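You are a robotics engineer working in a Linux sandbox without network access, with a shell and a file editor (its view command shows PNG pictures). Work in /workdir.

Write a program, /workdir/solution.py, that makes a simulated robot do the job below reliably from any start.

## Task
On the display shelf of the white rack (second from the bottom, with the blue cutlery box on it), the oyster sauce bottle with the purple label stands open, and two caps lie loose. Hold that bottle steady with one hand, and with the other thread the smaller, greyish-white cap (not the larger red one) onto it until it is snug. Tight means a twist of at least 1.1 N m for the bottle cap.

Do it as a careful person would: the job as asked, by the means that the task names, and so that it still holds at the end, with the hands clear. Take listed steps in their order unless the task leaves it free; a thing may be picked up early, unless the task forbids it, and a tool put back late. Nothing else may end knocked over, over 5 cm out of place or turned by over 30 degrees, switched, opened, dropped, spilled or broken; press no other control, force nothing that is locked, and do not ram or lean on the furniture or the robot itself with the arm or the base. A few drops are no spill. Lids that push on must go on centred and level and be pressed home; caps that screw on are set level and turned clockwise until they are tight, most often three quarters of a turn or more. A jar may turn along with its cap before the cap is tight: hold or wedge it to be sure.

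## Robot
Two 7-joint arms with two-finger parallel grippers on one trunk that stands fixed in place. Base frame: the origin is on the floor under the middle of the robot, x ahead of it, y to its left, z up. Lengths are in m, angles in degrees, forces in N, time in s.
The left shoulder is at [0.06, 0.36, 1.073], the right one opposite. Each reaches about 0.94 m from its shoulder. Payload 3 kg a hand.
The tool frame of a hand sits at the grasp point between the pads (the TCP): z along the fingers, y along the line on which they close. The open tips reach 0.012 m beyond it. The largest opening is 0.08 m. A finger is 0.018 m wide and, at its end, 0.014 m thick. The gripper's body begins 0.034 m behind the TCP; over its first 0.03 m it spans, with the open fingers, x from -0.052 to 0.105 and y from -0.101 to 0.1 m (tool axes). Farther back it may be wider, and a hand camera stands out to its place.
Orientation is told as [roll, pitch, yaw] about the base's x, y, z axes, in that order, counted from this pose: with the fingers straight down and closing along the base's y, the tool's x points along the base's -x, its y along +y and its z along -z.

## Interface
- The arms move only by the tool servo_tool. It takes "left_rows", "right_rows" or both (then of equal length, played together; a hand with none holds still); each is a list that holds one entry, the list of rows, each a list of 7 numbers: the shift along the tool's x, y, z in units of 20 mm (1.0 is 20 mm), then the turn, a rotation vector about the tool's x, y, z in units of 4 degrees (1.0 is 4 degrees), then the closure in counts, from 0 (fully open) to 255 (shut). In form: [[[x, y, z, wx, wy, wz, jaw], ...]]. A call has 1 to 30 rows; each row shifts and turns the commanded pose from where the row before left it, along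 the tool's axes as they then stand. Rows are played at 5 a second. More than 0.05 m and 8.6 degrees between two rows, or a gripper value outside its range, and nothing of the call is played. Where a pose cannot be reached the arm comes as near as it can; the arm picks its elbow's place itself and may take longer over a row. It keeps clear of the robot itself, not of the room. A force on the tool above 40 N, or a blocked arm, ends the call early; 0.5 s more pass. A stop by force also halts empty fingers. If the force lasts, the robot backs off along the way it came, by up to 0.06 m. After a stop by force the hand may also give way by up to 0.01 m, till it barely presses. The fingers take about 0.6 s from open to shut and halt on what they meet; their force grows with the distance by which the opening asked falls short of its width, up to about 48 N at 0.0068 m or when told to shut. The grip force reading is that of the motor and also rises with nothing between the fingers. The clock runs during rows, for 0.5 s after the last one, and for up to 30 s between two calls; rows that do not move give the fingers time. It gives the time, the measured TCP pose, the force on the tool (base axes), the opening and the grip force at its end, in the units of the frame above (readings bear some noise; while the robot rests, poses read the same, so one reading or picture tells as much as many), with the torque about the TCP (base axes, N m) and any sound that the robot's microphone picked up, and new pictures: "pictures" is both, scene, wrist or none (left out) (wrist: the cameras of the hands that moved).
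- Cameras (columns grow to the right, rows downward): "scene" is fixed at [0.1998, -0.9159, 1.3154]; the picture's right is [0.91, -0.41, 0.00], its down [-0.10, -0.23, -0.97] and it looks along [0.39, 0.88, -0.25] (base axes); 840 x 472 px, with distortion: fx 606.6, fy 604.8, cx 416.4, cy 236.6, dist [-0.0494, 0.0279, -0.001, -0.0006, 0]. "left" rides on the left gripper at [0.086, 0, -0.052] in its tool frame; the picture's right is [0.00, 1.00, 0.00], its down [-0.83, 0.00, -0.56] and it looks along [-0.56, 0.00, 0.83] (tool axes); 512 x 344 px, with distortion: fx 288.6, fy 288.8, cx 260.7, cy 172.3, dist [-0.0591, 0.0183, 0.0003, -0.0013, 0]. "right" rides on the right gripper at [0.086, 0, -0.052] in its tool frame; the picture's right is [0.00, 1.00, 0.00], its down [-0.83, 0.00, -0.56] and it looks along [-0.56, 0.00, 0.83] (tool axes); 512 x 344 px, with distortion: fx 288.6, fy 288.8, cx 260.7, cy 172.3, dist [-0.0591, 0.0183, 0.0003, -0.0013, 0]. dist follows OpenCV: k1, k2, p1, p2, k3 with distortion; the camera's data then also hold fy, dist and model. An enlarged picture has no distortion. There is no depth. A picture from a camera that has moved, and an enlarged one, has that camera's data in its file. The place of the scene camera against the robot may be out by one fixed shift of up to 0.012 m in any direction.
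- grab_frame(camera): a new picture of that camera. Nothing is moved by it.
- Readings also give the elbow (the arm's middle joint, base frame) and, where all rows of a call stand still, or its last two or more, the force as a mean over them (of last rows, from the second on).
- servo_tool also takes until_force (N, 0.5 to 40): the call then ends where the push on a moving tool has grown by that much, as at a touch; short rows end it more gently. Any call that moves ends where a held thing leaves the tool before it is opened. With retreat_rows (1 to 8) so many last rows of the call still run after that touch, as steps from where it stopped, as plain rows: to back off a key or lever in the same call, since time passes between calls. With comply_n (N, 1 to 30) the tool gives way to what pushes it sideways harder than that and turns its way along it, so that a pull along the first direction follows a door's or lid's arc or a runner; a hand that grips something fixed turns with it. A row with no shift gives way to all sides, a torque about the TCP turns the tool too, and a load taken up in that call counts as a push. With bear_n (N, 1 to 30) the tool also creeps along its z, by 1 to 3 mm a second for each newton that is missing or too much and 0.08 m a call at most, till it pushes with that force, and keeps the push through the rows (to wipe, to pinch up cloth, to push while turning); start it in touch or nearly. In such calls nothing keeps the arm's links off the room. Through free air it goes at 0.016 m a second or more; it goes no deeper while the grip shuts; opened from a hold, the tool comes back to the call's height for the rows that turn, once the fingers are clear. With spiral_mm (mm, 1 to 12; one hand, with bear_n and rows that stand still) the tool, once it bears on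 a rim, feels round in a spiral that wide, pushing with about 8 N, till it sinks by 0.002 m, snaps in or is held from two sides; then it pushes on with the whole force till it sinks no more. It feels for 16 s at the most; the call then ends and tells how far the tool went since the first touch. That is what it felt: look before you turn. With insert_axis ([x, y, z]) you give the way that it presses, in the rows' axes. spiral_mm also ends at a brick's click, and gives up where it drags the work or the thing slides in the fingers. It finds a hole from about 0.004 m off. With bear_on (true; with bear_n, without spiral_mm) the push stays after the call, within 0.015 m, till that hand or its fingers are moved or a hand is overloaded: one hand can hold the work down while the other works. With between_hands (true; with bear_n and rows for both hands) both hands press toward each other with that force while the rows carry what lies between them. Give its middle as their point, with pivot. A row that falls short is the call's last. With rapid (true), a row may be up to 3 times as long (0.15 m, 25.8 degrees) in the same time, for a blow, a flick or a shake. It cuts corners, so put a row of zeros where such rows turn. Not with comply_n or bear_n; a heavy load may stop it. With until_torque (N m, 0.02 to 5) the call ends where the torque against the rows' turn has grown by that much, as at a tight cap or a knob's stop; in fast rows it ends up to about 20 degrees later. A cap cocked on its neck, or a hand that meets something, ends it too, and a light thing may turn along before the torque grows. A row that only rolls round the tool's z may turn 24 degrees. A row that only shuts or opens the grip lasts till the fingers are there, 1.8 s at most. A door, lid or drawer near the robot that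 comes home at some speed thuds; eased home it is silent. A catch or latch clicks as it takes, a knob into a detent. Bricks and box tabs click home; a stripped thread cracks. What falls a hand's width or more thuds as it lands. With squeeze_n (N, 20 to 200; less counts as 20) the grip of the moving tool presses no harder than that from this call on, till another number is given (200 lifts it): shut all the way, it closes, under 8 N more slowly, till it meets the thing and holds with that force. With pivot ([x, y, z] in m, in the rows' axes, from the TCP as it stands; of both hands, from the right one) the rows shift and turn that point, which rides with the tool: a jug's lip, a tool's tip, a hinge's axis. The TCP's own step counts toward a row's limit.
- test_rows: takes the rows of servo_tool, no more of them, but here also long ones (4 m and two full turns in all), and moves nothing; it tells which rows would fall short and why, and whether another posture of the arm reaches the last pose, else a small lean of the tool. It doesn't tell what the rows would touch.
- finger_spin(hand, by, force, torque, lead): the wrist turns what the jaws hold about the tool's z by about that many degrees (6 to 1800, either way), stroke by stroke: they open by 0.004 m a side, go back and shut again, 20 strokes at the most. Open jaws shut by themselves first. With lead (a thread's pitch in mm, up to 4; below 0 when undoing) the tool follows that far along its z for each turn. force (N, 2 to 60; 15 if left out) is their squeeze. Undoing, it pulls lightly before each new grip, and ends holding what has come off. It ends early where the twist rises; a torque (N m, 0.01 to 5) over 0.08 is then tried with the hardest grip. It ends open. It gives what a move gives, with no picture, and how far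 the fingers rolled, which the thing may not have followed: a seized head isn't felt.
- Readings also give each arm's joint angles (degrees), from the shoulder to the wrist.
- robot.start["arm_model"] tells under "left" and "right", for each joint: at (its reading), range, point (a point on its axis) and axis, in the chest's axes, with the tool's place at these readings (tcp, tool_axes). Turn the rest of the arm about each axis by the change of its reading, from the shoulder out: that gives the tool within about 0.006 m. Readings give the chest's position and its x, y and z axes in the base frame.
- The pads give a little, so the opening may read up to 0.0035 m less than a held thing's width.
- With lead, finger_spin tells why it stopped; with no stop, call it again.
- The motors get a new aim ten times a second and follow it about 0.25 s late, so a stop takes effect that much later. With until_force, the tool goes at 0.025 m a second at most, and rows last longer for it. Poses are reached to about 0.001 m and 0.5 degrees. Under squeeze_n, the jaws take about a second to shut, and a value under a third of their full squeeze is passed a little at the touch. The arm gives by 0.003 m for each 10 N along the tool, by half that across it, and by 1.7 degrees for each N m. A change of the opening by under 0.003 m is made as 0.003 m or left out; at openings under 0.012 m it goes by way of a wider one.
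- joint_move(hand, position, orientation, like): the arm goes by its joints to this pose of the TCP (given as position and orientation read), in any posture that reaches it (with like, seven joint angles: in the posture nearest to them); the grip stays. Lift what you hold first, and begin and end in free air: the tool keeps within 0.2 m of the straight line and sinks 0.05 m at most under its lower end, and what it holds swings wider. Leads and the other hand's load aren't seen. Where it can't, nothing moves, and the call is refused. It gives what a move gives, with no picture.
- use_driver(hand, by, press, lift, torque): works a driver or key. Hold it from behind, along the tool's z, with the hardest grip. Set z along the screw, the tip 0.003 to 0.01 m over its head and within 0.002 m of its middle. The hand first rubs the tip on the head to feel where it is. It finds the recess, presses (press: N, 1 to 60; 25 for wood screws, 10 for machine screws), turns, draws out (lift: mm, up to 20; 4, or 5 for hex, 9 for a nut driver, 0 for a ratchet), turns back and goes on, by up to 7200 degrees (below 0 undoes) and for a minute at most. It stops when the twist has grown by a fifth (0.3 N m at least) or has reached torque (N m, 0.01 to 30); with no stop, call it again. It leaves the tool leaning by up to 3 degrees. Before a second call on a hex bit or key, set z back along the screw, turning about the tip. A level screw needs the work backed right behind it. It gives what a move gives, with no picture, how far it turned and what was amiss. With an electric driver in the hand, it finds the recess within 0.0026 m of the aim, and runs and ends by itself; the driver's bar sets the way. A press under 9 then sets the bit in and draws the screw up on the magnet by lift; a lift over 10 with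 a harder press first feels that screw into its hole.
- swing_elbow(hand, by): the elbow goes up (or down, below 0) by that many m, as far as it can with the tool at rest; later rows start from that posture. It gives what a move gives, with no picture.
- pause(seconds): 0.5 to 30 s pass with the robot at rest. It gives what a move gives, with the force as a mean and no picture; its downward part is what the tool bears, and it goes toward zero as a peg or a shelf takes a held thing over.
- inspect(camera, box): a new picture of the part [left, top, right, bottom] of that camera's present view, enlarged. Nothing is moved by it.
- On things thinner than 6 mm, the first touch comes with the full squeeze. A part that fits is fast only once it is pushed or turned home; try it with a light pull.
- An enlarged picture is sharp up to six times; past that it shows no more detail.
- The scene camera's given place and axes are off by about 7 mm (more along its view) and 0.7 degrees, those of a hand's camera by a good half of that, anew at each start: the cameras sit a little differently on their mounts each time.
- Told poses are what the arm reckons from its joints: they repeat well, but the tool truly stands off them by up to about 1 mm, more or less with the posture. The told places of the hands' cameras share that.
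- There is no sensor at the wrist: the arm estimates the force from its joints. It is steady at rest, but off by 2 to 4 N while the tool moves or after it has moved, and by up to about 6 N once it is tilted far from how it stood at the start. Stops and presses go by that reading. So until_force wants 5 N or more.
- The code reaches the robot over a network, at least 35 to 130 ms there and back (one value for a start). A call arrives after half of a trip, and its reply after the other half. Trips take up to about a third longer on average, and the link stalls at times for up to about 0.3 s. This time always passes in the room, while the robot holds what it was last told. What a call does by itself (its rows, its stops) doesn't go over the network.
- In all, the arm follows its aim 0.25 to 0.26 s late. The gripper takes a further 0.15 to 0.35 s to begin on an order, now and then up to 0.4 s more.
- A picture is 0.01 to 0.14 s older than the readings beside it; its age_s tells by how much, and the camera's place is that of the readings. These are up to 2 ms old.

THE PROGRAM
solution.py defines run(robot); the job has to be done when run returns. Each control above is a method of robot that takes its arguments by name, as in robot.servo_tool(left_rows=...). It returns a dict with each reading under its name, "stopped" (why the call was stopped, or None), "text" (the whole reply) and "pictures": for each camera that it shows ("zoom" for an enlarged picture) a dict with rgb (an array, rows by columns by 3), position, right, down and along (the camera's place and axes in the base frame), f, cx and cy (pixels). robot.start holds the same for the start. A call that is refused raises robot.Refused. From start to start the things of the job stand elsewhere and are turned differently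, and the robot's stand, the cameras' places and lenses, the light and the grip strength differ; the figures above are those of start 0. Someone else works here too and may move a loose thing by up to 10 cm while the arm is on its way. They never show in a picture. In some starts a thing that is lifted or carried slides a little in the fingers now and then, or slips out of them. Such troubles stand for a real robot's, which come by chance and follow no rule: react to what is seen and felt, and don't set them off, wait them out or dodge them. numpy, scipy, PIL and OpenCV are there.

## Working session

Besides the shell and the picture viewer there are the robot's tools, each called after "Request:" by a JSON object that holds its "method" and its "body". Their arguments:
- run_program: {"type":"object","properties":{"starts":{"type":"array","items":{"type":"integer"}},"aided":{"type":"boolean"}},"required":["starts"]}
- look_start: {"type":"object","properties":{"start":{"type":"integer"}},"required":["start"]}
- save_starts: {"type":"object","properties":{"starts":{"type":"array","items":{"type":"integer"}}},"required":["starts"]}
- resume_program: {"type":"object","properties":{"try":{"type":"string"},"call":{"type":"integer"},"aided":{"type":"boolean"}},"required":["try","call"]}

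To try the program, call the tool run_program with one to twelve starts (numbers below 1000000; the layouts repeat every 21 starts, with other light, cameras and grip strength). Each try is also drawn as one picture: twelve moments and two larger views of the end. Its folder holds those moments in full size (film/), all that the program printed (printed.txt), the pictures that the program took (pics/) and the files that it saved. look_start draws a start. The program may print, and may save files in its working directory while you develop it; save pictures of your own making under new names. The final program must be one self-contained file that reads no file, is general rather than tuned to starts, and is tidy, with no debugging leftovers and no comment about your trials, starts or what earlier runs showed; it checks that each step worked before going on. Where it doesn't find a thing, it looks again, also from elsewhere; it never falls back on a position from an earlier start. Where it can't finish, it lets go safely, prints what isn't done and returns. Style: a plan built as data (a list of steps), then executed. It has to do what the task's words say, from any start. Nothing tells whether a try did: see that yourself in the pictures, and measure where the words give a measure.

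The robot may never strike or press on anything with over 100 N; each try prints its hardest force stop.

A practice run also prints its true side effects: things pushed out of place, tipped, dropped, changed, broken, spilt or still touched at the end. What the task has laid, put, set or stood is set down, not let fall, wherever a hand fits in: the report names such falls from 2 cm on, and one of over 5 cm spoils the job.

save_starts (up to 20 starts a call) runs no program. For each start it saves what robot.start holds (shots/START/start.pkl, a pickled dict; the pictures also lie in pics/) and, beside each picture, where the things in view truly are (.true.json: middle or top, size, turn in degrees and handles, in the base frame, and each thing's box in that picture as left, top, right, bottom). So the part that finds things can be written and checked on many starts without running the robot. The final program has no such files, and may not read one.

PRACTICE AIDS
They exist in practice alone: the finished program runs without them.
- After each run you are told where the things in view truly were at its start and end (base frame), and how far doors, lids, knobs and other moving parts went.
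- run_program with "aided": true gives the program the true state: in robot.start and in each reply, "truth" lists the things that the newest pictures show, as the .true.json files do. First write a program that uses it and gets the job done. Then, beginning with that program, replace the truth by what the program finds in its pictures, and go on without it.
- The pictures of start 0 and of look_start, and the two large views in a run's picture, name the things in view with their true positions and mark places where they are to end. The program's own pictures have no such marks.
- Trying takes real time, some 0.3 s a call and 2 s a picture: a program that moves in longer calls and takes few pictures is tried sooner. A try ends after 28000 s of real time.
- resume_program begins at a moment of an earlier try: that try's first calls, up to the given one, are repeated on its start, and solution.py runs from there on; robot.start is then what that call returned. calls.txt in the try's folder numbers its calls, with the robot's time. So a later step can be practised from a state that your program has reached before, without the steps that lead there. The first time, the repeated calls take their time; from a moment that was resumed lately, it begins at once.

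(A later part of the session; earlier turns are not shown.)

```bash
cd /workdir; cat src/b_plan.py
```

```text
# ---------------------------------------------------------------- the room
BOTTLE_BALLS = np.array([(.027, .03), (.06, .029), (.09, .028), (.12, .024), (.145, .021), (.168, .02)])
AMPLE = 0.04             # clearance that counts as ample
LEAST = 0.2              # lowest score of a way that may be taken


def corner_distance(a, b):
    """Signed distance from the region where both a and b are below zero."""
    return np.hypot(np.maximum(a, 0), np.maximum(b, 0)) + np.minimum(np.maximum(a, b), 0)


def bottle_balls(foot):
    return np.asarray(foot)[..., None, :] + BOTTLE_BALLS[:, :1] * UP, BOTTLE_BALLS[:, 1]


def joined(*groups):
    return np.concatenate([g[0] for g in groups]), np.concatenate([g[1] for g in groups])


def apart(centres, radii, group):
    """Clearance between balls (any leading axes) and one group of balls."""
    others, sizes = group
    square = (centres ** 2).sum(-1)[..., None] + (others ** 2).sum(-1) - 2 * centres @ others.T
    return ((np.sqrt(np.maximum(square, 0)) - sizes).min(-1) - radii).min(-1)


class Rack:
    """The rack's frame: u runs into the shelf, v to the left from the inside of the left post."""

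    CELL = 0.01
    GRID_LOW = np.array([-0.1, -BAY_WIDTH, SHELF_Z])
    GRID_SHAPE = (60, 112, 39)

    def __init__(self, yaw, front, left):
        self.yaw = yaw
        self.axes = turn(2, yaw)
        self.origin = self.axes @ [front, left, 0]
        self.clutter = np.ones(self.GRID_SHAPE)     # distance from the other things on the shelf
        self.passage = np.ones(self.GRID_SHAPE[:2])   # room round a bottle that is carried low

    def local(self, points):
        return (points - self.origin) @ self.axes

    def world(self, points):
        return np.asarray(points, float) @ self.axes.T + self.origin

    def cells(self):
        return self.GRID_LOW + (np.stack(np.indices(self.GRID_SHAPE), -1) + 0.5) * self.CELL

    def fill(self, taken, cap):
        spots = self.cells()[:, :, 0]
        from_cap = np.linalg.norm((spots - self.local(cap))[..., :2], axis=-1) - CAP_RADIUS
        taken = taken & (from_cap > 0.014)[..., None]
        self.clutter = (ndimage.distance_transform_edt(~taken) - 0.5) * self.CELL
        self.passage = np.minimum.reduce([self.clutter.min(-1), from_cap, -spots[..., 1]]) - BOTTLE_RADIUS

    def sample(self, field, points):
        index = (self.local(points) - self.GRID_LOW) / self.CELL - 0.5
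        return ndimage.map_coordinates(field, np.moveaxis(index, -1, 0)[:field.ndim], order=1, mode="nearest")

    def from_clutter(self, points):
        return self.sample(self.clutter, points)

    def way_out(self):
        """For each place on the shelf, how far the bottle has to go to leave it."""
        cost = self.CELL * np.where(self.passage > 0.018, 1, np.where(self.passage > 0.008, 2, 12))
        goal = self.cells()[:, :, 0, 0] < OVER_EDGE - 0.03
        left = np.where(goal, 0, 9.0)
        for _ in range(sum(left.shape)):
            straight = ndimage.minimum_filter(left, footprint=[[0, 1, 0], [1, 0, 1], [0, 1, 0]]) + cost
            left = np.minimum.reduce([left, straight, ndimage.minimum_filter(left, 3) + 1.41 * cost])
        return left

    def from_frame(self, points):
        """Distance from the rack, taken as a wall with one open bay, and from the robot's stand."""
        u, v, z = np.moveaxis(self.local(points), -1, 0)
        inside = np.minimum.reduce([z - SHELF_Z, CEILING_Z - z, -v, v + BAY_WIDTH])
        x, y = points[..., 0], points[..., 1]
        return np.minimum.reduce([corner_distance(-u, inside), BAY_DEPTH - u,
                                  corner_distance(x - 0.21, z - 0.74), corner_distance(x + 0.04, np.abs(y) - 0.13)])

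    def clearance(self, centres, radii):
        return (np.minimum(self.from_frame(centres), self.from_clutter(centres)) - radii).min(-1)


# ---------------------------------------------------------------- choosing the ways
STAND_OFF = 0.10         # a hand starts its straight run at the bottle from this far
OVER_EDGE = -0.04
LIFT = 0.015             # the bottle is carried just over the shelf
HOVER = 0.062            # height of the TCP over the mouth while the hand looks at it
CAP_GRIP_Z = SHELF_Z + 0.0145


def neck_pose(foot, yaw, dip):
    axes = aimed(yaw, dip)
    return foot + NECK_GRIP * UP - PAD_AHEAD * axes[..., 2], axes


def cap_pose(cap, axes):
    return cap * [1, 1, 0] + CAP_GRIP_Z * UP - PAD_AHEAD * axes[..., 2] * [1, 1, 0], axes


def backed(pose, by):
    """The pose drawn back level, against the way that its fingers point."""
    place, axes = pose
    return place - by * unit(axes[..., 2] * [1, 1, 0]), axes


def raised(pose, by):
    return pose[0] + np.asarray(by)[..., None] * UP, pose[1]


def best_few(scores, count, kinds=None):
    """The numbers of the best usable entries, at most two of each kind."""
    chosen, used = [], {}
    for i in np.argsort(-scores):
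        if scores[i] < LEAST or len(chosen) == count:
            break
        kind = i if kinds is None else kinds[i]
        if used.get(kind, 0) < 2:
            used[kind] = used.get(kind, 0) + 1
            chosen.append(i)
    return np.array(chosen, int)


def grid(*values):
    return [g.ravel() for g in np.meshgrid(*values, indexing="ij")]


class Planner:
    """Finds postures and ways that keep clear of the rack, the things on it and the other arm."""

    def __init__(self, arms, rack):
        self.arms, self.rack = arms, rack

    def body(self, hand, q):
        return self.arms[hand].balls(q), BALL_RADIUS

    def score(self, hand, q, avoid=None):
        """Scores of postures: 1 and more is ample room all round, 0 is touching or at a stop."""
        arm = self.arms[hand]
        centres = arm.balls(q)
        room = self.rack.clearance(centres[..., 4:, :], BALL_RADIUS[4:] - BALL_SLACK[4:])
        if avoid is not None:
            room = np.minimum(room, apart(centres, BALL_RADIUS, avoid))
        trunk = arm.shoulder + np.array([0, -0.12, -0.24])[:, None] * UP, np.array([0.11, 0.07, 0.09])
        room = np.minimum(room, apart(centres[..., 15:, :], BALL_RADIUS[15:], trunk))
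        return np.minimum(room / AMPLE, arm.ease(q))

    def run(self, hand, q, poses, avoid=None):
        """Follows poses from postures q; gives the postures on the way and the way's score."""
        trail, miss = self.arms[hand].follow(q, sweep(poses))
        scores = np.minimum(self.score(hand, trail, avoid), 1.5)
        haste = np.abs(np.diff(trail, axis=-2)).max((-1, -2))
        worst = np.minimum(scores.min(-1), (24 - haste) / 12)
        return trail, np.where(miss < 0.002, np.minimum(worst, 1) + 0.1 * scores.mean(-1), -1.0)

    def options(self, hand, pose, count, avoid=None, spacing=10.0):
        """The best postures for a row of poses, and the number of the pose of each."""
        q, which = self.arms[hand].postures(*pose, spacing)
        front = np.abs(q[:, 0]) < 115
        q, which = q[front], which[front]
        if len(q):
            keep = best_few(np.minimum(self.score(hand, q, avoid), 1.2) - 0.0005 * np.abs(q[:, 2]), count, which)
            q, which = q[keep], which[keep]
        return q, which

    def station(self, hand, q, spot, dip, avoid):
        """The nearest good posture for looking into the bay from about this spot of the rack's frame."""
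        back, aside, lean = grid([0, 0.04, 0.08], [0, -0.04, 0.04, -0.08, 0.08, -0.14, 0.14], [0, -6, 6])
        places = spot + np.column_stack([-back, aside, 0 * back]) @ self.rack.axes.T
        axes = aimed(self.rack.yaw - 25 * (places @ self.rack.axes[:, 1]), dip + lean) @ turn(2, 180)
        options, which = self.arms[hand].postures(places, axes)
        if not len(options):
            return None
        scores = self.score(hand, options, avoid)
        cost = (2 * back + 2 * np.abs(aside) + 0.01 * np.abs(lean))[which] + 0.0015 * np.abs(options - q).sum(-1)
        best = np.where(scores > 0.6, np.minimum(scores, 1) - cost - 0.002 * np.abs(options[:, 2]), -9).argmax()
        return options[best] if scores[best] > 0.6 else None

    def extend(self, hand, ways, feet, yaws, count, to_go=0.0):
        """Adds one leg to each way of carrying the bottle and keeps the best."""
        starts = np.array([w.poses[-1][0] for w in ways]), np.array([w.poses[-1][1] for w in ways])
        ends = neck_pose(feet, yaws, np.array([w.dip for w in ways]))
        trail, scores = self.run(hand, [w.trail[-1] for w in ways], [starts, ends])
        passed = np.array([w.foot for w in ways])[:, None]
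        passed = passed + (feet[:, None] - passed) * np.linspace(0, 1, 16)[1:, None]
        gone = np.linalg.norm((passed - ways[0].home)[..., :2], axis=-1)
        cramped = max(0, 0.02 - self.rack.sample(self.rack.passage, ways[0].home[None])[0])
        room = self.rack.sample(self.rack.passage, passed) + cramped * np.maximum(0, 1 - gone / 0.08)
        room = np.where(self.rack.local(passed)[..., 0] < OVER_EDGE, 1, room)
        scores = np.minimum.reduce([scores, room.min(-1) / 0.025, [w.score for w in ways]])
        rank = 2 + np.minimum(scores, 0.9) + 0.15 * np.minimum(self.score(hand, trail[:, -1]), 1.5) - 1.5 * to_go
        keep = best_few(np.where(scores > LEAST, rank, 0), count, [w.kind for w in ways])
        return [SimpleNamespace(**{**vars(ways[i]), "score": scores[i], "foot": feet[i], "yaw": yaws[i],
                                   "poses": ways[i].poses + [(ends[0][i], ends[1][i])],
                                   "trail": np.concatenate([ways[i].trail, trail[i, 1:]])}) for i in keep]

    def exits(self, hand, foot):
        """Ways to take the standing bottle by its neck and bring it upright over the shelf's edge."""
        arm, rack, rng = self.arms[hand], self.rack, np.random.default_rng(0)
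        yaw, dip = grid(bearing(foot - arm.shoulder) + np.arange(-36, 61, 6) * arm.mirror, [0, 10, 20, 30, 40])
        pose = neck_pose(foot, yaw, dip)
        q, which = self.options(hand, pose, 260, spacing=6.0)
        ways = [SimpleNamespace(score=1.2, home=foot, foot=foot, yaw=yaw[n], dip=dip[n], kind=i,
                                poses=[(pose[0][n], pose[1][n])], trail=q[i][None]) for i, n in enumerate(which)]
        for back in (0, 0.045):
            if ways:
                yaws = np.array([w.yaw for w in ways])
                ways = self.extend(hand, ways, foot + LIFT * UP - back * heading_of(yaws), yaws, 200)
        to_go = rack.way_out()
        out = []
        for _ in range(7):
            out += [w for w in ways if rack.local(w.foot)[0] < OVER_EDGE]
            ways = [w for w in ways if rack.local(w.foot)[0] >= OVER_EDGE]
            if not ways:
                break
            ways = ways * (600 // len(ways))
            now = np.array([w.foot for w in ways])
            tries = now[:, None] + heading_of(rng.uniform(0, 360, (len(now), 6))) * rng.uniform(0.05, 0.17, (len(now), 6, 1))
            left = rack.sample(to_go, tries)
            feet = tries[np.arange(len(now)), left.argmin(-1)]
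            swing = np.linalg.norm(feet - now, axis=-1) * rng.uniform(-40, 300, len(now))
            ways = self.extend(hand, ways, feet, np.array([w.yaw for w in ways]) + arm.mirror * swing, 80,
                               left.min(-1))
        return sorted(out, key=lambda w: -min(w.score, 0.9) + 0.03 * len(w.poses))[:80]

    def carries(self, hand, exits, bench):
        """These ways, carried on till the bottle's foot is at the point bench; best first."""
        arm = self.arms[hand]
        n, swing = grid(np.arange(len(exits)), [10, 30, 50, 70])
        yaws = bearing(bench - arm.shoulder) + arm.mirror * swing
        ways = self.extend(hand, [exits[i] for i in n], np.tile(bench, (len(n), 1)), yaws, 24)
        if not ways:
            return []
        end = np.array([w.poses[-1][0] for w in ways]), np.array([w.poses[-1][1] for w in ways])
        trail, scores = self.run(hand, [w.trail[-1] for w in ways], [end, backed(end, STAND_OFF)])
        for way, away, score in zip(ways, trail, scores):
            way.away, way.score = away, min(way.score, score)
        return sorted(ways, key=lambda w: -w.score)[:10]

    def retreat(self, hand, carry, avoid):
        """The best way for the open hand from the standing bottle's neck to outside the rack."""
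        grip = carry.poses[0]
        clear = backed(grip, STAND_OFF)
        first, near = self.run(hand, carry.trail[0], [grip, clear], avoid)
        depth = (self.rack.local(clear[0])[0] + 0.08) / np.cos(np.radians(bearing(grip[1][:, 2]) - self.rack.yaw))
        later = [pose for pose in carry.poses[3:] if (pose[0] - clear[0]) @ grip[1][:, 2] < 0.03]
        ways = []
        for poses in [[backed(clear, np.clip(depth, 0.04, 0.6))]] + [later[k:] for k in range(len(later))]:
            trail, score = self.run(hand, first[-1], [clear] + poses, joined(avoid, bottle_balls(carry.home)))
            ways.append(SimpleNamespace(score=min(score, near, 0.9) - 0.03 * len(poses), poses=poses, q=trail[-1]))
        return max(ways, key=lambda way: way.score)

    def holds(self, hand, bench):
        """Ways for a level hand to take the bottle's body at the bench, best first."""
        arm = self.arms[hand]
        yaw, roll = grid(bearing(bench - arm.shoulder) + arm.mirror * np.arange(10, 91, 10), [180])
        axes = aimed(yaw, 0 * yaw) @ turn(2, roll)
        place = bench + BODY_GRIP * UP - PAD_AHEAD * axes[..., 2]
        q, which = self.options(hand, (place, axes), 18)
        if not len(q):
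            return []
        pose = place[which], axes[which]
        trail, scores = self.run(hand, q, [pose, backed(pose, STAND_OFF)])
        return [SimpleNamespace(score=scores[i], pose=(pose[0][i], pose[1][i]), q=q[i], away=trail[i], yaw=yaw[which[i]])
                for i in best_few(scores, 6, which)]

    def screwing(self, hand, bench, avoid):
        """The best posture for an upright hand over the mouth, with room to turn all round."""
        yaw = np.arange(0, 360, 30.0)
        place = np.tile(bench + (BOTTLE_HEIGHT + HOVER) * UP, (len(yaw), 1))
        axes = aimed(yaw, 90 + 0 * yaw)
        q, which = self.options(hand, (place, axes), 24, avoid)
        if not len(q):
            return None
        trail, scores = self.run(hand, q, [(place[which], axes[which]), (place[which] - HOVER * UP, axes[which])], avoid)
        spun = np.repeat(trail[:, -1:], 12, 1)
        spun[..., 6] = np.linspace(-180, 90, 12)
        scores = np.minimum(scores, self.score(hand, spun, avoid).min(-1))
        scores = np.minimum(scores, 1) - 0.002 * np.abs(q[:, 2]) - 0.001 * np.abs(q[:, 6] + 45)
        i = scores.argmax()
        return SimpleNamespace(score=scores[i], q=q[i], pose=(place[which[i]], axes[which[i]])) if scores[i] > LEAST else None

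    def cap_ways(self, hand, cap, dips, avoid=None, quarters=(0,)):
        """Ways from the cap to outside the rack, best first; the hand may turn by quarters over the cap."""
        arm = self.arms[hand]
        toward = bearing(cap - arm.shoulder)
        yaw, dip = grid(toward + (np.arange(0, 360, 20) if min(dips) == 90 else np.arange(-40, 41, 10)), dips)
        place, axes = cap_pose(cap, aimed(yaw, dip))
        q, which = self.options(hand, (place, axes), 40, avoid)
        if not len(q):
            return []
        n, out_yaw, quarter = grid(np.arange(len(q)), np.array([0, 0.5, 1]) * wrap(toward - self.rack.yaw), quarters)
        grip = place[which[n]], axes[which[n]]
        over = raised(grip, 0.035)
        way = heading_of(out_yaw + self.rack.yaw)
        outside = over[0] - way * ((self.rack.local(cap)[0] + 0.13) / (way @ self.rack.axes[:, 0]))[:, None], over[1]
        poses = [grip, over, outside, raised(outside, 0.08)]
        trail, scores = self.run(hand, q[n], poses, avoid)
        if any(quarters):
            scores = np.minimum(scores, self.run(hand, q[n], [grip, (grip[0], grip[1] @ turn(2, quarter))], avoid)[1])
        scores = scores - 0.004 * (90 - dip[which[n]])
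        return [SimpleNamespace(score=scores[i], poses=[(p[i], r[i]) for p, r in poses], q=trail[i, -1], quarter=quarter[i])
                for i in best_few(scores, 4, n)]

    def any_cap_ways(self, hand, cap, avoid=None):
        """Ways that centre the cap between the fingers; failing those, ways that can bring it nearer."""
        centring = self.cap_ways(hand, cap, [90], avoid, (-90, 90))
        if centring and centring[0].score > 0.4:
            return centring
        plain = self.cap_ways(hand, cap, [90], avoid) + self.cap_ways(hand, cap, [80, 70, 62], avoid)
        return sorted(plain, key=lambda way: -way.score)

    def cap_move(self, hand, q, grip, avoid):
        """The best place near the shelf's edge to which the held cap can go, to be centred there."""
        here = self.rack.local(grip[0])
        best, best_score = None, LEAST
        for u, v in zip(*grid([0.035, 0.07], here[1] + np.arange(-0.12, 0.13, 0.04))):
            spot = self.rack.world([u, v, SHELF_Z])
            there = cap_pose(spot, grip[1])
            room = self.rack.from_clutter(np.linspace(grip[0], there[0], 12)).min() - CAP_RADIUS
            score = min(room / 0.03, self.run(hand, q, [grip, raised(grip, 0.02), raised(there, 0.02), there], avoid)[1])
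            if score > best_score:
                score = min(score, max([way.score for way in self.cap_ways(hand, spot, [90], avoid, (-90, 90))], default=0))
            if score > best_score:
                best, best_score = spot, score
        return best

    def benches(self, holder):
        """Places in the air before the rack where the bottle's foot might be held."""
        x, y, z = grid(np.arange(0.30, 0.61, 0.05), np.arange(-0.3, 0.31, 0.1), [0.84, 0.92])
        points = np.stack([x, y, z], -1)
        u = self.rack.local(points)[:, 0]
        reach = [np.linalg.norm((points - self.arms[h].shoulder)[:, :2], axis=-1) for h in (holder, OTHER[holder])]
        cost = np.abs(u + 0.2) + np.abs(reach[0] - 0.55) + np.abs(reach[1] - 0.6) + 0.3 * (z - SHELF_Z)
        return [points[i] for i in np.argsort(cost) if u[i] < -0.125]

    def teamwork(self, foot, cap):
        """Chooses the worker, the bench and the ways there."""
        best = None
        workers = []
        for hand in self.arms:
            caps = self.any_cap_ways(hand, cap)
            exits = self.exits(hand, foot) if caps else []
            if exits:
                ease = min(max(w.score for w in exits), caps[0].score, 1.0)
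                workers.append((ease + 0.2 * (caps[0].quarter != 0), hand, exits, ease))
        for _, hand, exits, ease in sorted(workers, key=lambda w: -w[0]):
            for bench in self.benches(OTHER[hand])[:14]:
                if best and best.score > min(0.75, 0.85 * ease):
                    break
                team = self.team_at(hand, exits, cap, bench, best.score if best else LEAST)
                best = team or best
        return best

    def team_at(self, worker, exits, cap, bench, to_beat):
        holder = OTHER[worker]
        holds = [h for h in self.holds(holder, bench) if h.score > to_beat]
        carries = [c for c in self.carries(worker, exits, bench) if c.score > to_beat] if holds else []
        pairs = []
        for hold in holds:
            waiting, holding = self.body(holder, hold.away[-1]), self.body(holder, hold.q)
            for carry in carries:
                room = min(apart(*self.body(worker, carry.trail), waiting).min(),
                           apart(*self.body(worker, carry.away), holding).min())
                pairs.append((min(hold.score, carry.score, room / AMPLE), hold, carry))
        tried, best = [], None
        for score, hold, carry in sorted(pairs, key=lambda p: -p[0]):
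            if score <= to_beat or len(tried) == 2 or any(hold is h for h in tried):
                continue
            tried.append(hold)
            holding = self.body(holder, hold.q)
            screw = self.screwing(worker, bench, holding)
            caps = self.any_cap_ways(worker, cap, joined(holding, bottle_balls(bench))) if screw else []
            if caps and min(screw.score + 0.1, caps[0].score) > to_beat:
                to_beat = min(score, screw.score + 0.1, caps[0].score)
                best = SimpleNamespace(score=to_beat, worker=worker, holder=holder, bench=bench,
                                       hold=hold, carry=carry, screw=screw, cap=caps[0])
        return best

    def route(self, hand, start, goal, avoid):
        """Postures from start to goal with straight, clear legs in joint space between them."""
        arm = self.arms[hand]
        ends = np.array([start, goal])
        at_ends = self.score(hand, ends, avoid) - 0.1

        def clear(a, b):
            q = np.linspace(a, b, int(np.abs(b - a).max() / 4) + 2)
            need = np.minimum((at_ends + np.abs(q[:, None] - ends).max(-1) / 80).min(-1), 0.75)
            return (self.score(hand, q, avoid) >= need).all()

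        if at_ends[1] < 0:
            return None
        if clear(start, goal):
            return [start, goal]
        rng = np.random.default_rng(0)
        trees = [[(start, None)], [(goal, None)]]
        for attempt in range(3000):
            mine, theirs = trees[attempt % 2], trees[1 - attempt % 2]
            aim = start + (goal - start) * rng.random(7) + rng.normal(0, 15 + attempt / 30, 7)
            aim = np.clip(aim, arm.low + 15, arm.high - 15)
            near = min(mine, key=lambda node: np.abs(node[0] - aim).sum())
            new = near[0] + (aim - near[0]) * min(1, 40 / np.abs(aim - near[0]).max())
            if not clear(near[0], new):
                continue
            mine.append((new, near))
            meet = min(theirs, key=lambda node: np.abs(node[0] - new).sum())
            if clear(new, meet[0]):
                halves = []
                for node in ((mine[-1], meet) if attempt % 2 == 0 else (meet, mine[-1])):
                    halves.append([])
                    while node:
                        halves[-1].append(node[0])
                        node = node[1]
                path, short = halves[0][::-1] + halves[1], [start]
                while len(path) > 1:
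                    path = path[next(k for k in range(len(path) - 1, 0, -1) if k == 1 or clear(path[0], path[k])):]
                    short.append(path[0])
                return short
        return None
```

```bash
cd /workdir; cat src/c_see.py; cat dev/trace.py; cat dev/exp7.py; cat dev/lg.sh
```

```text
# ---------------------------------------------------------------- seeing
PAD_CORNER = np.array([0.0115, 0.048, -0.007])   # where an open finger's dark pad meets its white body
PAD_LENGTH = 0.014
TAG_HEIGHTS = (0.77, 1.217)    # heights at which the beams carry green price tags
POST_WIDTH = 0.04
CONE_HEIGHTS, CONE_RADII = (0.089, 0.155), (0.026, 0.016)   # the bottle's purple collar
MOUTH_RADIUS = 0.0157
CAP_TOP = 0.184                # height of the capped bottle
TALLEST = 0.27                 # nothing on the shelf is taken to be taller
CAP_TINT = 0.056               # how much more lilac the cap is than the shelf


def blurred(image, sigma):
    return cv2.GaussianBlur(image, (0, 0), sigma)


def mean_seen(values, axis=-1, least=0.5):
    """The mean of the values that are not NaN; NaN where fewer than that share is left."""
    seen = np.isfinite(values)
    count = seen.sum(axis)
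    total = np.where(seen, values, 0).sum(axis)
    return np.where(count >= max(1, least * values.shape[axis]), total / np.maximum(count, 1), np.nan)


def climb(score, guess, reach, rounds, count=9):
    """Searches ever finer grids round guess for the best score; gives that place and its score."""
    best, reach = np.array(guess, float), np.array(reach, float)
    for _ in range(rounds):
        tries = best + np.stack(grid(*[np.linspace(-r, r, count) for r in reach]), -1)
        scores = np.nan_to_num(score(tries), nan=-1e9)
        best, reach, count = tries[scores.argmax()], reach * 2.6 / (count - 1), 7
    return best, scores.max()


class View:
    """One picture, its camera and the colour measures taken from it."""

    def __init__(self, picture, shift=(0, 0, 0), fingers=True):
        self.axes = np.stack([picture[k] for k in ("right", "down", "along")], -1)
        self.place = np.array(picture["position"]) + self.axes @ shift
        self.focus = np.array([picture["f"], picture.get("fy", picture["f"])])
        self.centre = np.array([picture["cx"], picture["cy"]])
        self.dist = np.array(picture.get("dist", np.zeros(5)), float)
        self.fingers = fingers
        self.rgb = picture["rgb"].astype(np.float32)
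        red, green, blue = np.moveaxis(blurred(self.rgb, 0.8), -1, 0)
        light = (red + green + blue) / 3 + 12
        self.light = np.log(light)
        self.redder, self.bluer = (red - green) / light, (blue - green) / light
        self.lilac = 0.9 * self.bluer + 0.35 * self.redder
        self.purple = np.clip(np.minimum(self.redder, self.bluer) - 0.03, 0, 0.17) / 0.17
        self.glassy = 1.4 - 1.4 * blue / (ndimage.maximum_filter(blue, 21) + 6)   # brown glass passes no blue
        self.tagged = (green > 0.9 * red) & (green - np.minimum(red, blue) > 0.33 * light) & (green > 1.1 * blue) & (green > 45)

    def pixels(self, points):
        x, y, z = np.moveaxis((points - self.place) @ self.axes, -1, 0)
        z = np.where(z > np.maximum(0.02, 0.6 * np.hypot(x, y)), z, np.nan)
        x, y = x / z, y / z
        k1, k2, p1, p2, _ = self.dist
        r2 = x * x + y * y
        bulge = 1 + k1 * r2 + k2 * r2 * r2
        return self.centre + self.focus * np.stack([x * bulge + 2 * p1 * x * y + p2 * (r2 + 2 * x * x),
                                                    y * bulge + 2 * p2 * x * y + p1 * (r2 + 2 * y * y)], -1)

    def rays(self, pixels):
        flat = (np.asarray(pixels, float) - self.centre) / self.focus
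        flat = cv2.undistortPoints(flat.reshape(-1, 1, 2), np.eye(3), self.dist)[:, 0]
        return np.column_stack([flat, np.ones(len(flat))]) @ self.axes.T

    def at(self, image, pixels):
        column, row = np.moveaxis(np.nan_to_num(pixels, nan=-9), -1, 0)
        return ndimage.map_coordinates(image, [row, column], order=1, cval=np.nan)

    def sample(self, image, points):
        """The image's values at these points of the room; NaN outside it and behind the open fingers."""
        pixels = self.pixels(points)
        values = self.at(image, pixels)
        if self.fingers:
            across, down = np.moveaxis((pixels - self.centre) / self.focus, -1, 0)
            values[(down > 0.24) & (np.abs(across) > 0.3) & (np.abs(across) < 0.45 + 1.1 * down)] = np.nan
        return values


def mount_shift(picture, pose):
    """How far a hand's camera sits off its told place, in its own axes, judged by the open fingers."""
    view = View(picture)
    edges = ([(t * UP, Y) for t in np.linspace(0.002, PAD_LENGTH - 0.002, 12)]
             + [(-t * X, Y) for t in np.linspace(0.002, 0.012, 10)]
             + [(PAD_LENGTH * UP + t * Y, -np.sign(t) * UP) for t in (-0.003, -0.002, -0.001, 0.001, 0.0015, 0.002)])
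    points, lighter = np.array([np.array([PAD_CORNER + p, way]) * [1, side, 1]
                                for p, way in edges for side in (1, -1)]).swapaxes(0, 1) @ pose[1].T

    def contrast(tries, width):
        moved = pose[0] + points - (tries @ view.axes.T)[:, None]
        light, dark = [view.at(view.light, view.pixels(moved + w * lighter)) for w in (width, -width)]
        return np.nan_to_num(np.minimum(light - dark, 1.0), nan=0.4).mean(-1)

    shift, _ = climb(lambda tries: contrast(tries, 0.0015), [0, 0, 0], [0.01, 0.01, 0.017], 2, 21)
    shift, score = climb(lambda tries: contrast(tries, 0.0004), shift, [0.0015, 0.004, 0.004], 4, 13)
    return shift if score > 0.3 else np.zeros(3)


def find_yaw(views):
    """The way that the rack's depth runs, from the long level edges of its shelves."""
    x, y = np.meshgrid(np.arange(0.1, 1.3, 0.003), np.arange(-1.0, 1.0, 0.003), indexing="ij")
    yaws = np.arange(-75, 75, 0.25)
    lined = np.zeros(len(yaws))
    for view in views:
        slope = np.stack(np.gradient(view.sample(view.light, np.stack([x, y, SHELF_Z + 0 * x], -1))), -1)
        steep = np.nan_to_num(np.linalg.norm(slope, axis=-1)) > 0.03
        places, ways = np.column_stack([x[steep], y[steep]]), unit(slope[steep])
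        for i, normal in enumerate(heading_of(yaws)[:, :2]):
            lined[i] += (np.bincount((places @ normal / 0.003 + 600).astype(int), (ways @ normal) ** 5) ** 2).sum()
    return yaws[ndimage.gaussian_filter1d(lined, 1.5).argmax()]


def find_front(views, yaw):
    """The distance of the rack's front, from the green and yellow price tags on its beams."""
    fronts = np.arange(0.25, 1.2, 0.002)[:, None]
    votes = np.zeros(len(fronts))
    for view in views:
        patches, _ = ndimage.label(ndimage.maximum_filter(view.tagged, 7))
        cut = np.concatenate([patches[0], patches[-1], patches[:, 0], patches[:, -1]])
        pixels = np.argwhere(view.tagged & ~np.isin(patches, cut))[:, ::-1]
        if len(pixels) > 20:
            rays = view.rays(pixels[::len(pixels) // 400 + 1])
            gap, ahead = fronts - heading_of(yaw) @ view.place, rays @ heading_of(yaw)
            length = np.hypot(ahead, rays[:, 2])
            for z in TAG_HEIGHTS:
                miss = (gap * rays[:, 2] - (z - view.place[2]) * ahead) / length
                near = np.exp(-(miss / (0.008 + 0.016 * ahead / length)) ** 2)
                votes += np.where((gap > 0.05) & (ahead > 0), near, 0).mean(-1)
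    return fronts[votes.argmax(), 0] if votes.max() > 0.6 else None


def find_left_post(views, yaw, front):
    """How far to the left the bay ends, from the slots in the two front posts."""
    z, v = np.meshgrid(np.arange(0.6, 1.3, 0.0025), np.arange(-1.4, 1.4, 0.0025), indexing="ij")
    spots = np.stack([front + 0 * v, v, z], -1) @ turn(2, yaw).T
    slotted = 0
    for view in views:
        face = view.sample(view.light, spots)
        plain = np.nan_to_num(face).astype(np.float32)
        slots = np.minimum(*[cv2.morphologyEx(plain, cv2.MORPH_BLACKHAT, np.ones(size)) for size in ((17, 1), (1, 5))])
        slots = np.where(np.isfinite(face), np.minimum(slots, 0.15), np.nan)
        slots = mean_seen(slots.reshape(-1, 20, slots.shape[1]), 1, 0.9)
        seen = np.isfinite(slots)
        slots = np.where(seen, ndimage.uniform_filter1d(np.nan_to_num(slots), 12), 9)
        lower = np.take_along_axis(np.sort(slots, 0), seen.sum(0)[None] // 3, 0)[0]
        slotted = slotted + np.where(seen.sum(0) >= 4, lower, 0)
    both = slotted + np.interp(v[0] - BAY_WIDTH - POST_WIDTH, v[0], slotted)
    middle = v[0] - (BAY_WIDTH + POST_WIDTH) / 2
    both = np.where(np.abs(middle) < 0.6, both, 0)
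    return v[0, both.argmax()] - POST_WIDTH / 2 if both.max() > 0.025 else None


def flanks(heights, radii):
    """Points on a round thing's sides with their outward normals, in the axes sideways, toward the eye, up."""
    return [(side * r * X + z * UP, side * X) for z, r in zip(heights, radii) for side in (1, -1)]


def near_arc(height, radius, outward):
    return [(radius * way + height * UP, 1.3 * outward) for way in heading_of(np.linspace(45, 135, 9))]


def far_arc(height, radius):
    return [(radius * way + height * UP, way + 0.5 * abs(way[1]) * UP) for way in heading_of(np.linspace(180, 360, 16))]


COLLAR_SIDES = np.array(flanks(*[np.interp(np.linspace(0.06, 0.94, 9), (0, 1), ends) for ends in (CONE_HEIGHTS, CONE_RADII)]))
COLLAR_HEMS = np.array(near_arc(CONE_HEIGHTS[0], CONE_RADII[0], -UP) + near_arc(CONE_HEIGHTS[1], CONE_RADII[1], UP))
RIM = np.array(far_arc(BOTTLE_HEIGHT, MOUTH_RADIUS) + flanks([0.176, 0.179], [MOUTH_RADIUS] * 2))
CAP_EDGE = np.array(far_arc(CAP_TOP, CAP_RADIUS - 0.001) + flanks([0.174, 0.18], [CAP_RADIUS] * 2)
                    + near_arc(CAP_TOP - CAP_HEIGHT, CAP_RADIUS, -UP))


def outlines(view, mouths, ups, capped):
    """For bottles with these mouths and axes: each image that shows an edge, its points, normals and weight."""
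    sideways = unit(np.cross(view.place - mouths, ups))
    axes = np.stack([sideways, np.cross(ups, sideways), ups + 0 * sideways], -2)
    feet = (mouths - BOTTLE_HEIGHT * ups)[..., None, :]
    parts = [(view.purple, COLLAR_SIDES, 0.3), (view.purple, COLLAR_HEMS, 1),
             (-view.glassy, CAP_EDGE, 1) if capped else (view.glassy, RIM, 1)]
    return [(image, feet + edge[:, 0] @ axes, edge[:, 1] @ axes, weight) for image, edge, weight in parts]


def bottle_match(views, mouths, ups, capped):
    """How well bottles with these mouths and axes fit the pictures; 1 is a clear outline all round."""
    matches = []
    for view in views:
        reach = 0.002 + 0.008 * np.linalg.norm(view.place - mouths, axis=-1)[:, None, None]
        steps = [view.sample(image, points - reach * normals) - view.sample(image, points + reach * normals)
                 for image, points, normals, _ in outlines(view, mouths, ups, capped)]
        matches.append(mean_seen(np.clip(np.concatenate(steps, -1), -0.3, 1), least=0.4))
    return np.nan_to_num(mean_seen(np.array(matches), 0, 0.3))


def fit_bottle(views, mouth, up, doubts, capped):
    """The bottle's mouth and axis from the exact edges of its outline, given them within a few mm.

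    The doubts tell how far off may be: its place, its height, its tilt and the pictures' columns.
    """
    doubts = np.repeat(doubts, [2, 1, 2, 1])
    change = np.zeros(6)

    def placed(view, change):
        return outlines(view, mouth + change[:3], unit(up + [*change[3:5], 0]), capped)

    for reach in (0.006, 0.004, 0.003):
        edges = []
        for view in views:
            steps = np.linspace(-1, 1, 31) * (reach + 0.006 * np.linalg.norm(view.place - mouth))
            for image, points, normals, trust in placed(view, change):
                profile = view.sample(image, points[:, None] + steps[:, None] * normals[:, None])
                fall = np.maximum(-np.gradient(np.nan_to_num(profile), axis=-1), 0) ** 2 + 1e-12
                edge = points + (fall @ steps / fall.sum(-1))[:, None] * normals
                pixels = view.pixels(edge)
                across = unit(view.pixels(edge + 0.001 * normals) - pixels)
                weight = np.clip(profile[:, :5].mean(-1) - profile[:, -5:].mean(-1), 0, 1) * np.isfinite(profile).all(-1)
                edges.append((pixels, across * trust * weight[:, None]))

        def misses(change):
            seen = [view.pixels(points) + [change[5], 0] for view in views for _, points, _, _ in placed(view, change)]
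            off = [((now - pixels) * across).sum(-1) for now, (pixels, across) in zip(seen, edges)]
            return np.nan_to_num(np.concatenate(off + [change / doubts]))

        change = optimize.least_squares(misses, change, x_scale=doubts, loss="soft_l1", f_scale=1.5, max_nfev=12).x
    return mouth + change[:3], unit(up + [*change[3:5], 0])


def best_bottle(views, mouths, ups, capped, least):
    """Which of these mouths and axes the bottle has; None if none matches that well."""
    collar = [view.sample(view.purple, mouths - 0.042 * ups + 0.018 * unit((view.place - mouths) * [1, 1, 0]))
              for view in views]
    likely = np.nan_to_num(mean_seen(np.array(collar), 0, 0.3)) > least
    mouths, ups = mouths[likely], ups[likely]
    matches = bottle_match(views, mouths, ups, capped) if likely.any() else np.zeros(1)
    return (mouths[matches.argmax()], ups[matches.argmax()]) if matches.max() > least else None


def find_bottle(views, rack, capped=False):
    """The foot of the bottle that stands on the shelf, or None."""
    u, v = grid(np.arange(0, BAY_DEPTH, 0.003), np.arange(-BAY_WIDTH, 0, 0.003))
    mouths = rack.world(np.column_stack([u, v, SHELF_Z + BOTTLE_HEIGHT + 0 * u]))
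    rough = best_bottle(views, mouths, np.tile(UP, (len(u), 1)), capped, 0.35)
    return rough and fit_bottle(views, *rough, (0.02, 0.0002, 0.0002, 0.01), capped)[0] * [1, 1, 0] + SHELF_Z * UP


def find_held_bottle(views, grip, mouth, capped):
    """The mouth and axis of the bottle that is held at the point grip with its mouth about there, or None."""
    span = np.arange(-0.036, 0.037, 0.003)
    mouths = mouth + np.column_stack(grid(span, span, span[:-6]))
    rough = best_bottle(views, mouths, unit(mouths - grip), capped, 0.2)
    return rough and fit_bottle(views, *rough, (0.02, 0.01, 0.1, 5.0), capped)


def plain_pixels(view, rack):
    """The pixels that are neither much darker than the shelf nor strongly coloured."""
    u, v = grid(np.arange(0.01, BAY_DEPTH, 0.02), np.arange(-BAY_WIDTH, 0, 0.02))
    shelf = view.pixels(rack.world(np.column_stack([u, v, SHELF_Z + 0 * u])))
    light, redder, bluer = [blurred(image, 1.2) - np.nanmedian(view.at(image, shelf))
                            for image in (view.light, view.redder, view.bluer)]
    return (np.abs(redder) < 0.13) & (bluer > -0.12) & (bluer < 0.26) & (light > -0.75)


def things_in(view, rack):
    """The pixels that show something other than bare shelf or wall."""
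    tint = blurred(view.lilac, 1.6)
    tinted = tint - ndimage.median_filter(tint[:, ::4], (1, 25)).repeat(4, 1)[:, :tint.shape[1]] > 0.6 * CAP_TINT
    edged = np.abs(np.gradient(blurred(view.light, 1.2), axis=1)) > 0.045
    things = (tinted | edged | ~plain_pixels(view, rack)).astype(np.uint8)
    return cv2.morphologyEx(cv2.morphologyEx(things, cv2.MORPH_CLOSE, np.ones((5, 9))), cv2.MORPH_OPEN, np.ones((5, 5)))


def find_clutter(views, rack, foot):
    """The cells of the bay that other things than the bottle may fill."""
    cells = rack.cells()
    points = rack.world(cells)
    seen, filled, other = np.zeros((3,) + rack.GRID_SHAPE)
    for view in views:
        eye = rack.local(view.place)
        entry = eye + (cells - eye) * (eye[0] / (eye[0] - cells[..., :1]))
        through_bay = (entry[..., 1] < -0.01) & (entry[..., 1] > 0.01 - BAY_WIDTH) & (entry[..., 2] < CEILING_Z - 0.01)
        thing = np.where(through_bay, view.sample(things_in(view, rack).astype(np.float32), points), np.nan)
        rays = unit(points - view.place)
        for centre, radius in zip(*bottle_balls(foot)):
            thing[(np.linalg.norm(np.cross(centre - view.place, rays), axis=-1) < radius + 0.016) & (thing > 0)] = 2
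        seen, filled, other = seen + (thing >= 0), filled + (thing > 0.7), other + (np.abs(thing - 1) < 0.3)
    taken = (other > 0) & (seen - filled <= (seen >= 5)) & (cells[..., 0] > 0.01) & (cells[..., 2] < SHELF_Z + TALLEST)
    taken &= np.linalg.norm((points - foot)[..., :2], axis=-1) > 0.04
    standing = ndimage.binary_opening(taken[:, :, :4].any(-1), np.ones((2, 2)))
    for level in (2, 1, 0):
        taken[:, :, level] |= taken[:, :, level + 1]
    return np.logical_and.accumulate(taken, -1) & standing[..., None]


def find_cap(views, rack, near=None):
    """The place of the grey cap on the shelf, or None. It is a disc more lilac than the shelf all round it."""
    cell = 0.003 if near is None else 0.0015
    low, high = ([-0.02, -BAY_WIDTH], [BAY_DEPTH, 0]) if near is None else rack.local(near)[:2] + [[-0.16], [0.16]]
    local = np.stack(np.meshgrid(*map(np.arange, low, high, [cell] * 2), SHELF_Z + CAP_HEIGHT / 2, indexing="ij"), -1)[:, :, 0]
    spots = rack.world(local)
    steps = np.arange(-round(0.04 / cell), round(0.04 / cell) + 1) * cell
    radius, angle = np.hypot(steps, steps[:, None]), np.arctan2(steps, steps[:, None])
    ring = (radius > CAP_RADIUS + 0.004) & (radius < CAP_RADIUS + 0.017)
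    shapes = [radius < CAP_RADIUS] + [ring & (np.cos(angle - way) > 0.5) for way in np.arange(6) * np.pi / 3]
    votes = np.zeros(spots.shape[:2])
    for view in views:
        plain = ndimage.minimum_filter(plain_pixels(view, rack), 5).astype(np.float32)
        plain = np.nan_to_num(view.sample(plain, spots)) * (local[..., 0] > 0.01)
        tint = np.nan_to_num(view.sample(view.lilac, spots))
        share, total = [np.array([cv2.filter2D(image, -1, shape / shape.sum(), borderType=cv2.BORDER_CONSTANT)
                                  for shape in shapes]) for image in (plain, plain * tint)]
        tints = np.where(share > 0.5, total / np.maximum(share, 0.5), np.nan)
        rises = np.where(share[0] > 0.75, tints[0] - tints[1:], np.nan) / CAP_TINT
        match = mean_seen(np.minimum(rises, 2.4 - rises), 0) - (np.fmax.reduce(rises) - np.fmin.reduce(rises)) / 2
        votes += np.nan_to_num(np.maximum(match, -0.2))
    votes = blurred(votes, 0.002 / cell)
    best = np.unravel_index(votes.argmax(), votes.shape)
    return spots[best] * [1, 1, 0] + SHELF_Z * UP if votes[best] > 0.3 + 0.1 * len(views) else None


# ======== dev only
import pickle, time, sys
np.set_printoptions(suppress=True,linewidth=200,precision=4)
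_LOG=open('log.txt','w'); _J=[None]; _last=[None]
def _log(*a): print(*a,file=_LOG,flush=True)
def _truth(H,name):
    t=[t for t in H.now.get('truth',[]) if t['name']==name and t['centre'][2]<1.15]
    return t[0] if t else None
def _tr(H):
    b,c=_truth(H,'oyster sauce bottle'),_truth(H,'bottle cap')
    return 'b %s c %s'%(b and (b['centre'],b['yaw'],b['tilt']),c and (c['centre'],c['yaw'],c['tilt']))
_call=Hands.call; _n=[0]
def call(self,control,**a):
    r=_call(self,control,**a); _n[0]+=1; J=_J[0]
    h=a.get('hand') or a.get('camera') or ('left' if 'left_rows' in a else 'right')
    opts={k:v for k,v in a.items() if k not in('left_rows','right_rows','hand','camera','position','orientation','like')}
    extra=''
    if h in OTHER:
        if J and J.planner: extra=' sc %.2f'%J.planner.score(h,self.posture(h),J.planner.body(OTHER[h],self.posture(OTHER[h])))
        if 'like' in a: extra+=' qdev %.0f'%np.abs(self.posture(h)-a['like']).max()
        _log('%3d t%.0f %s %s%s'%(_n[0],self.now['clock'],control[:5],h[0],opts or ''),self.pose(h)[0],'gap %.4f/%.4f g%.0f'%(self.gap(h),self.gap(OTHER[h]),self.now[h+'_grip_force']),'F',np.array(self.now[h+'_contact_force']),'Tz %.2f/%.2f'%(self.torque(h)[2],self.torque(OTHER[h])[2]),'q7 %.0f'%self.posture(h)[6]+extra,_tr(self),(r['stopped'] or '')[:70],*[l[:120] for l in r['text'].split('\n') if 'reach' in l or 'sound' in l or 'heard' in l])
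    return r
Hands.call=call
def _wrap(name,action):
    def f(job):
        _J[0]=job; _log('==',name); t=time.process_time()
        try: action(job)
        except Trouble as e: _log('!! TROUBLE',e); raise
        finally:
            if action is Job.survey and job.foot is not None: _log('   rack',job.rack.yaw,job.rack.origin@job.rack.axes,'foot',job.foot,'cap',job.cap)
            if action is Job.take_places and job.team: T=job.team; _log('   team',T.worker,'%.2f'%T.score,T.bench,'carry %.2f dip %d legs %d entry %.2f cap %.2f q %d'%(T.carry.score,T.carry.dip,len(T.carry.poses),job.entry.score,T.cap.score,T.cap.quarter))
            if action is Job.reach_bottle: _log('   foot',job.foot)
            _log('   cpu %.1f'%(time.process_time()-t))
    return f
WORK=[(n,_wrap(n,a),g) for n,a,g in WORK]; TIDYING=[(n,_wrap(n,a),g) for n,a,g in TIDYING]
def _spy(name,show):
    fn=globals()[name]
    def f(*a,**k):
        r=fn(*a,**k); _log('   '+name,None if r is None else show(r)); return r
    globals()[name]=f
_spy('find_bottle',lambda r:r); _spy('find_cap',lambda r:r); _spy('find_held_bottle',lambda r:(r[0],np.degrees(r[1][:2]).round(1)))
_fc=find_clutter
def find_clutter(views,rack,foot):
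    r=_fc(views,rack,foot); J=_J[0]
    pickle.dump(dict(taken=np.packbits(r),yaw=rack.yaw,origin=rack.origin,foot=foot,cap=J.cap,shifts=J.shifts,truth=J.hands.now.get('truth'),q={h:J.hands.posture(h) for h in OTHER}),open('survey%d.pkl'%J.surveys,'wb')); return r
_tw=Job.twist
def twist(self):
    r=_tw(self); _log('   twist %.2f'%r); return r
Job.twist=twist
def run(robot):
    J=Job.__new__(Job); H=Hands(robot); A='right'
    def off():
        c=_truth(H,'bottle cap'); p,r=H.pose(A); d=(np.array(c['centre'])-p)@r*1000
        return '(%.0f %.0f %.0f y%.0f)'%(*d,c['yaw'])
    H.call('grab_frame',camera=A)
    p,r=H.pose(A)
    for mode in ('fast','slow','small'):
        out=[]
        for k in range(8):
            H.shut(A,20); a=off()
            if mode=='fast': H.open(A,.06)
            elif mode=='small': H.open(A,.046)
            else:
                for g in (.037,.041,.046,.06): H.open(A,g)
            out.append(a+'>'+off())
            H.open(A,.07)
            H.move(A,[(p+r@[.003*np.cos(k*2.),.003*np.sin(k*2.),0],r@turn(2,-7.*k))])
        print(mode,' '.join(out))
#!/bin/bash
# usage: lg.sh run from-pattern nlines
sed 's/ *\([][]\) */\1/g; s/  */ /g; s/stopped in row/ST/; s/ hand): the/)/' /workdir/runs/$1/log.txt | awk -v p="$2" -v n=${3:-40} '$0~p{on=1} on&&k<n{print; k++}' | cut -c1-${4:-215}
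```

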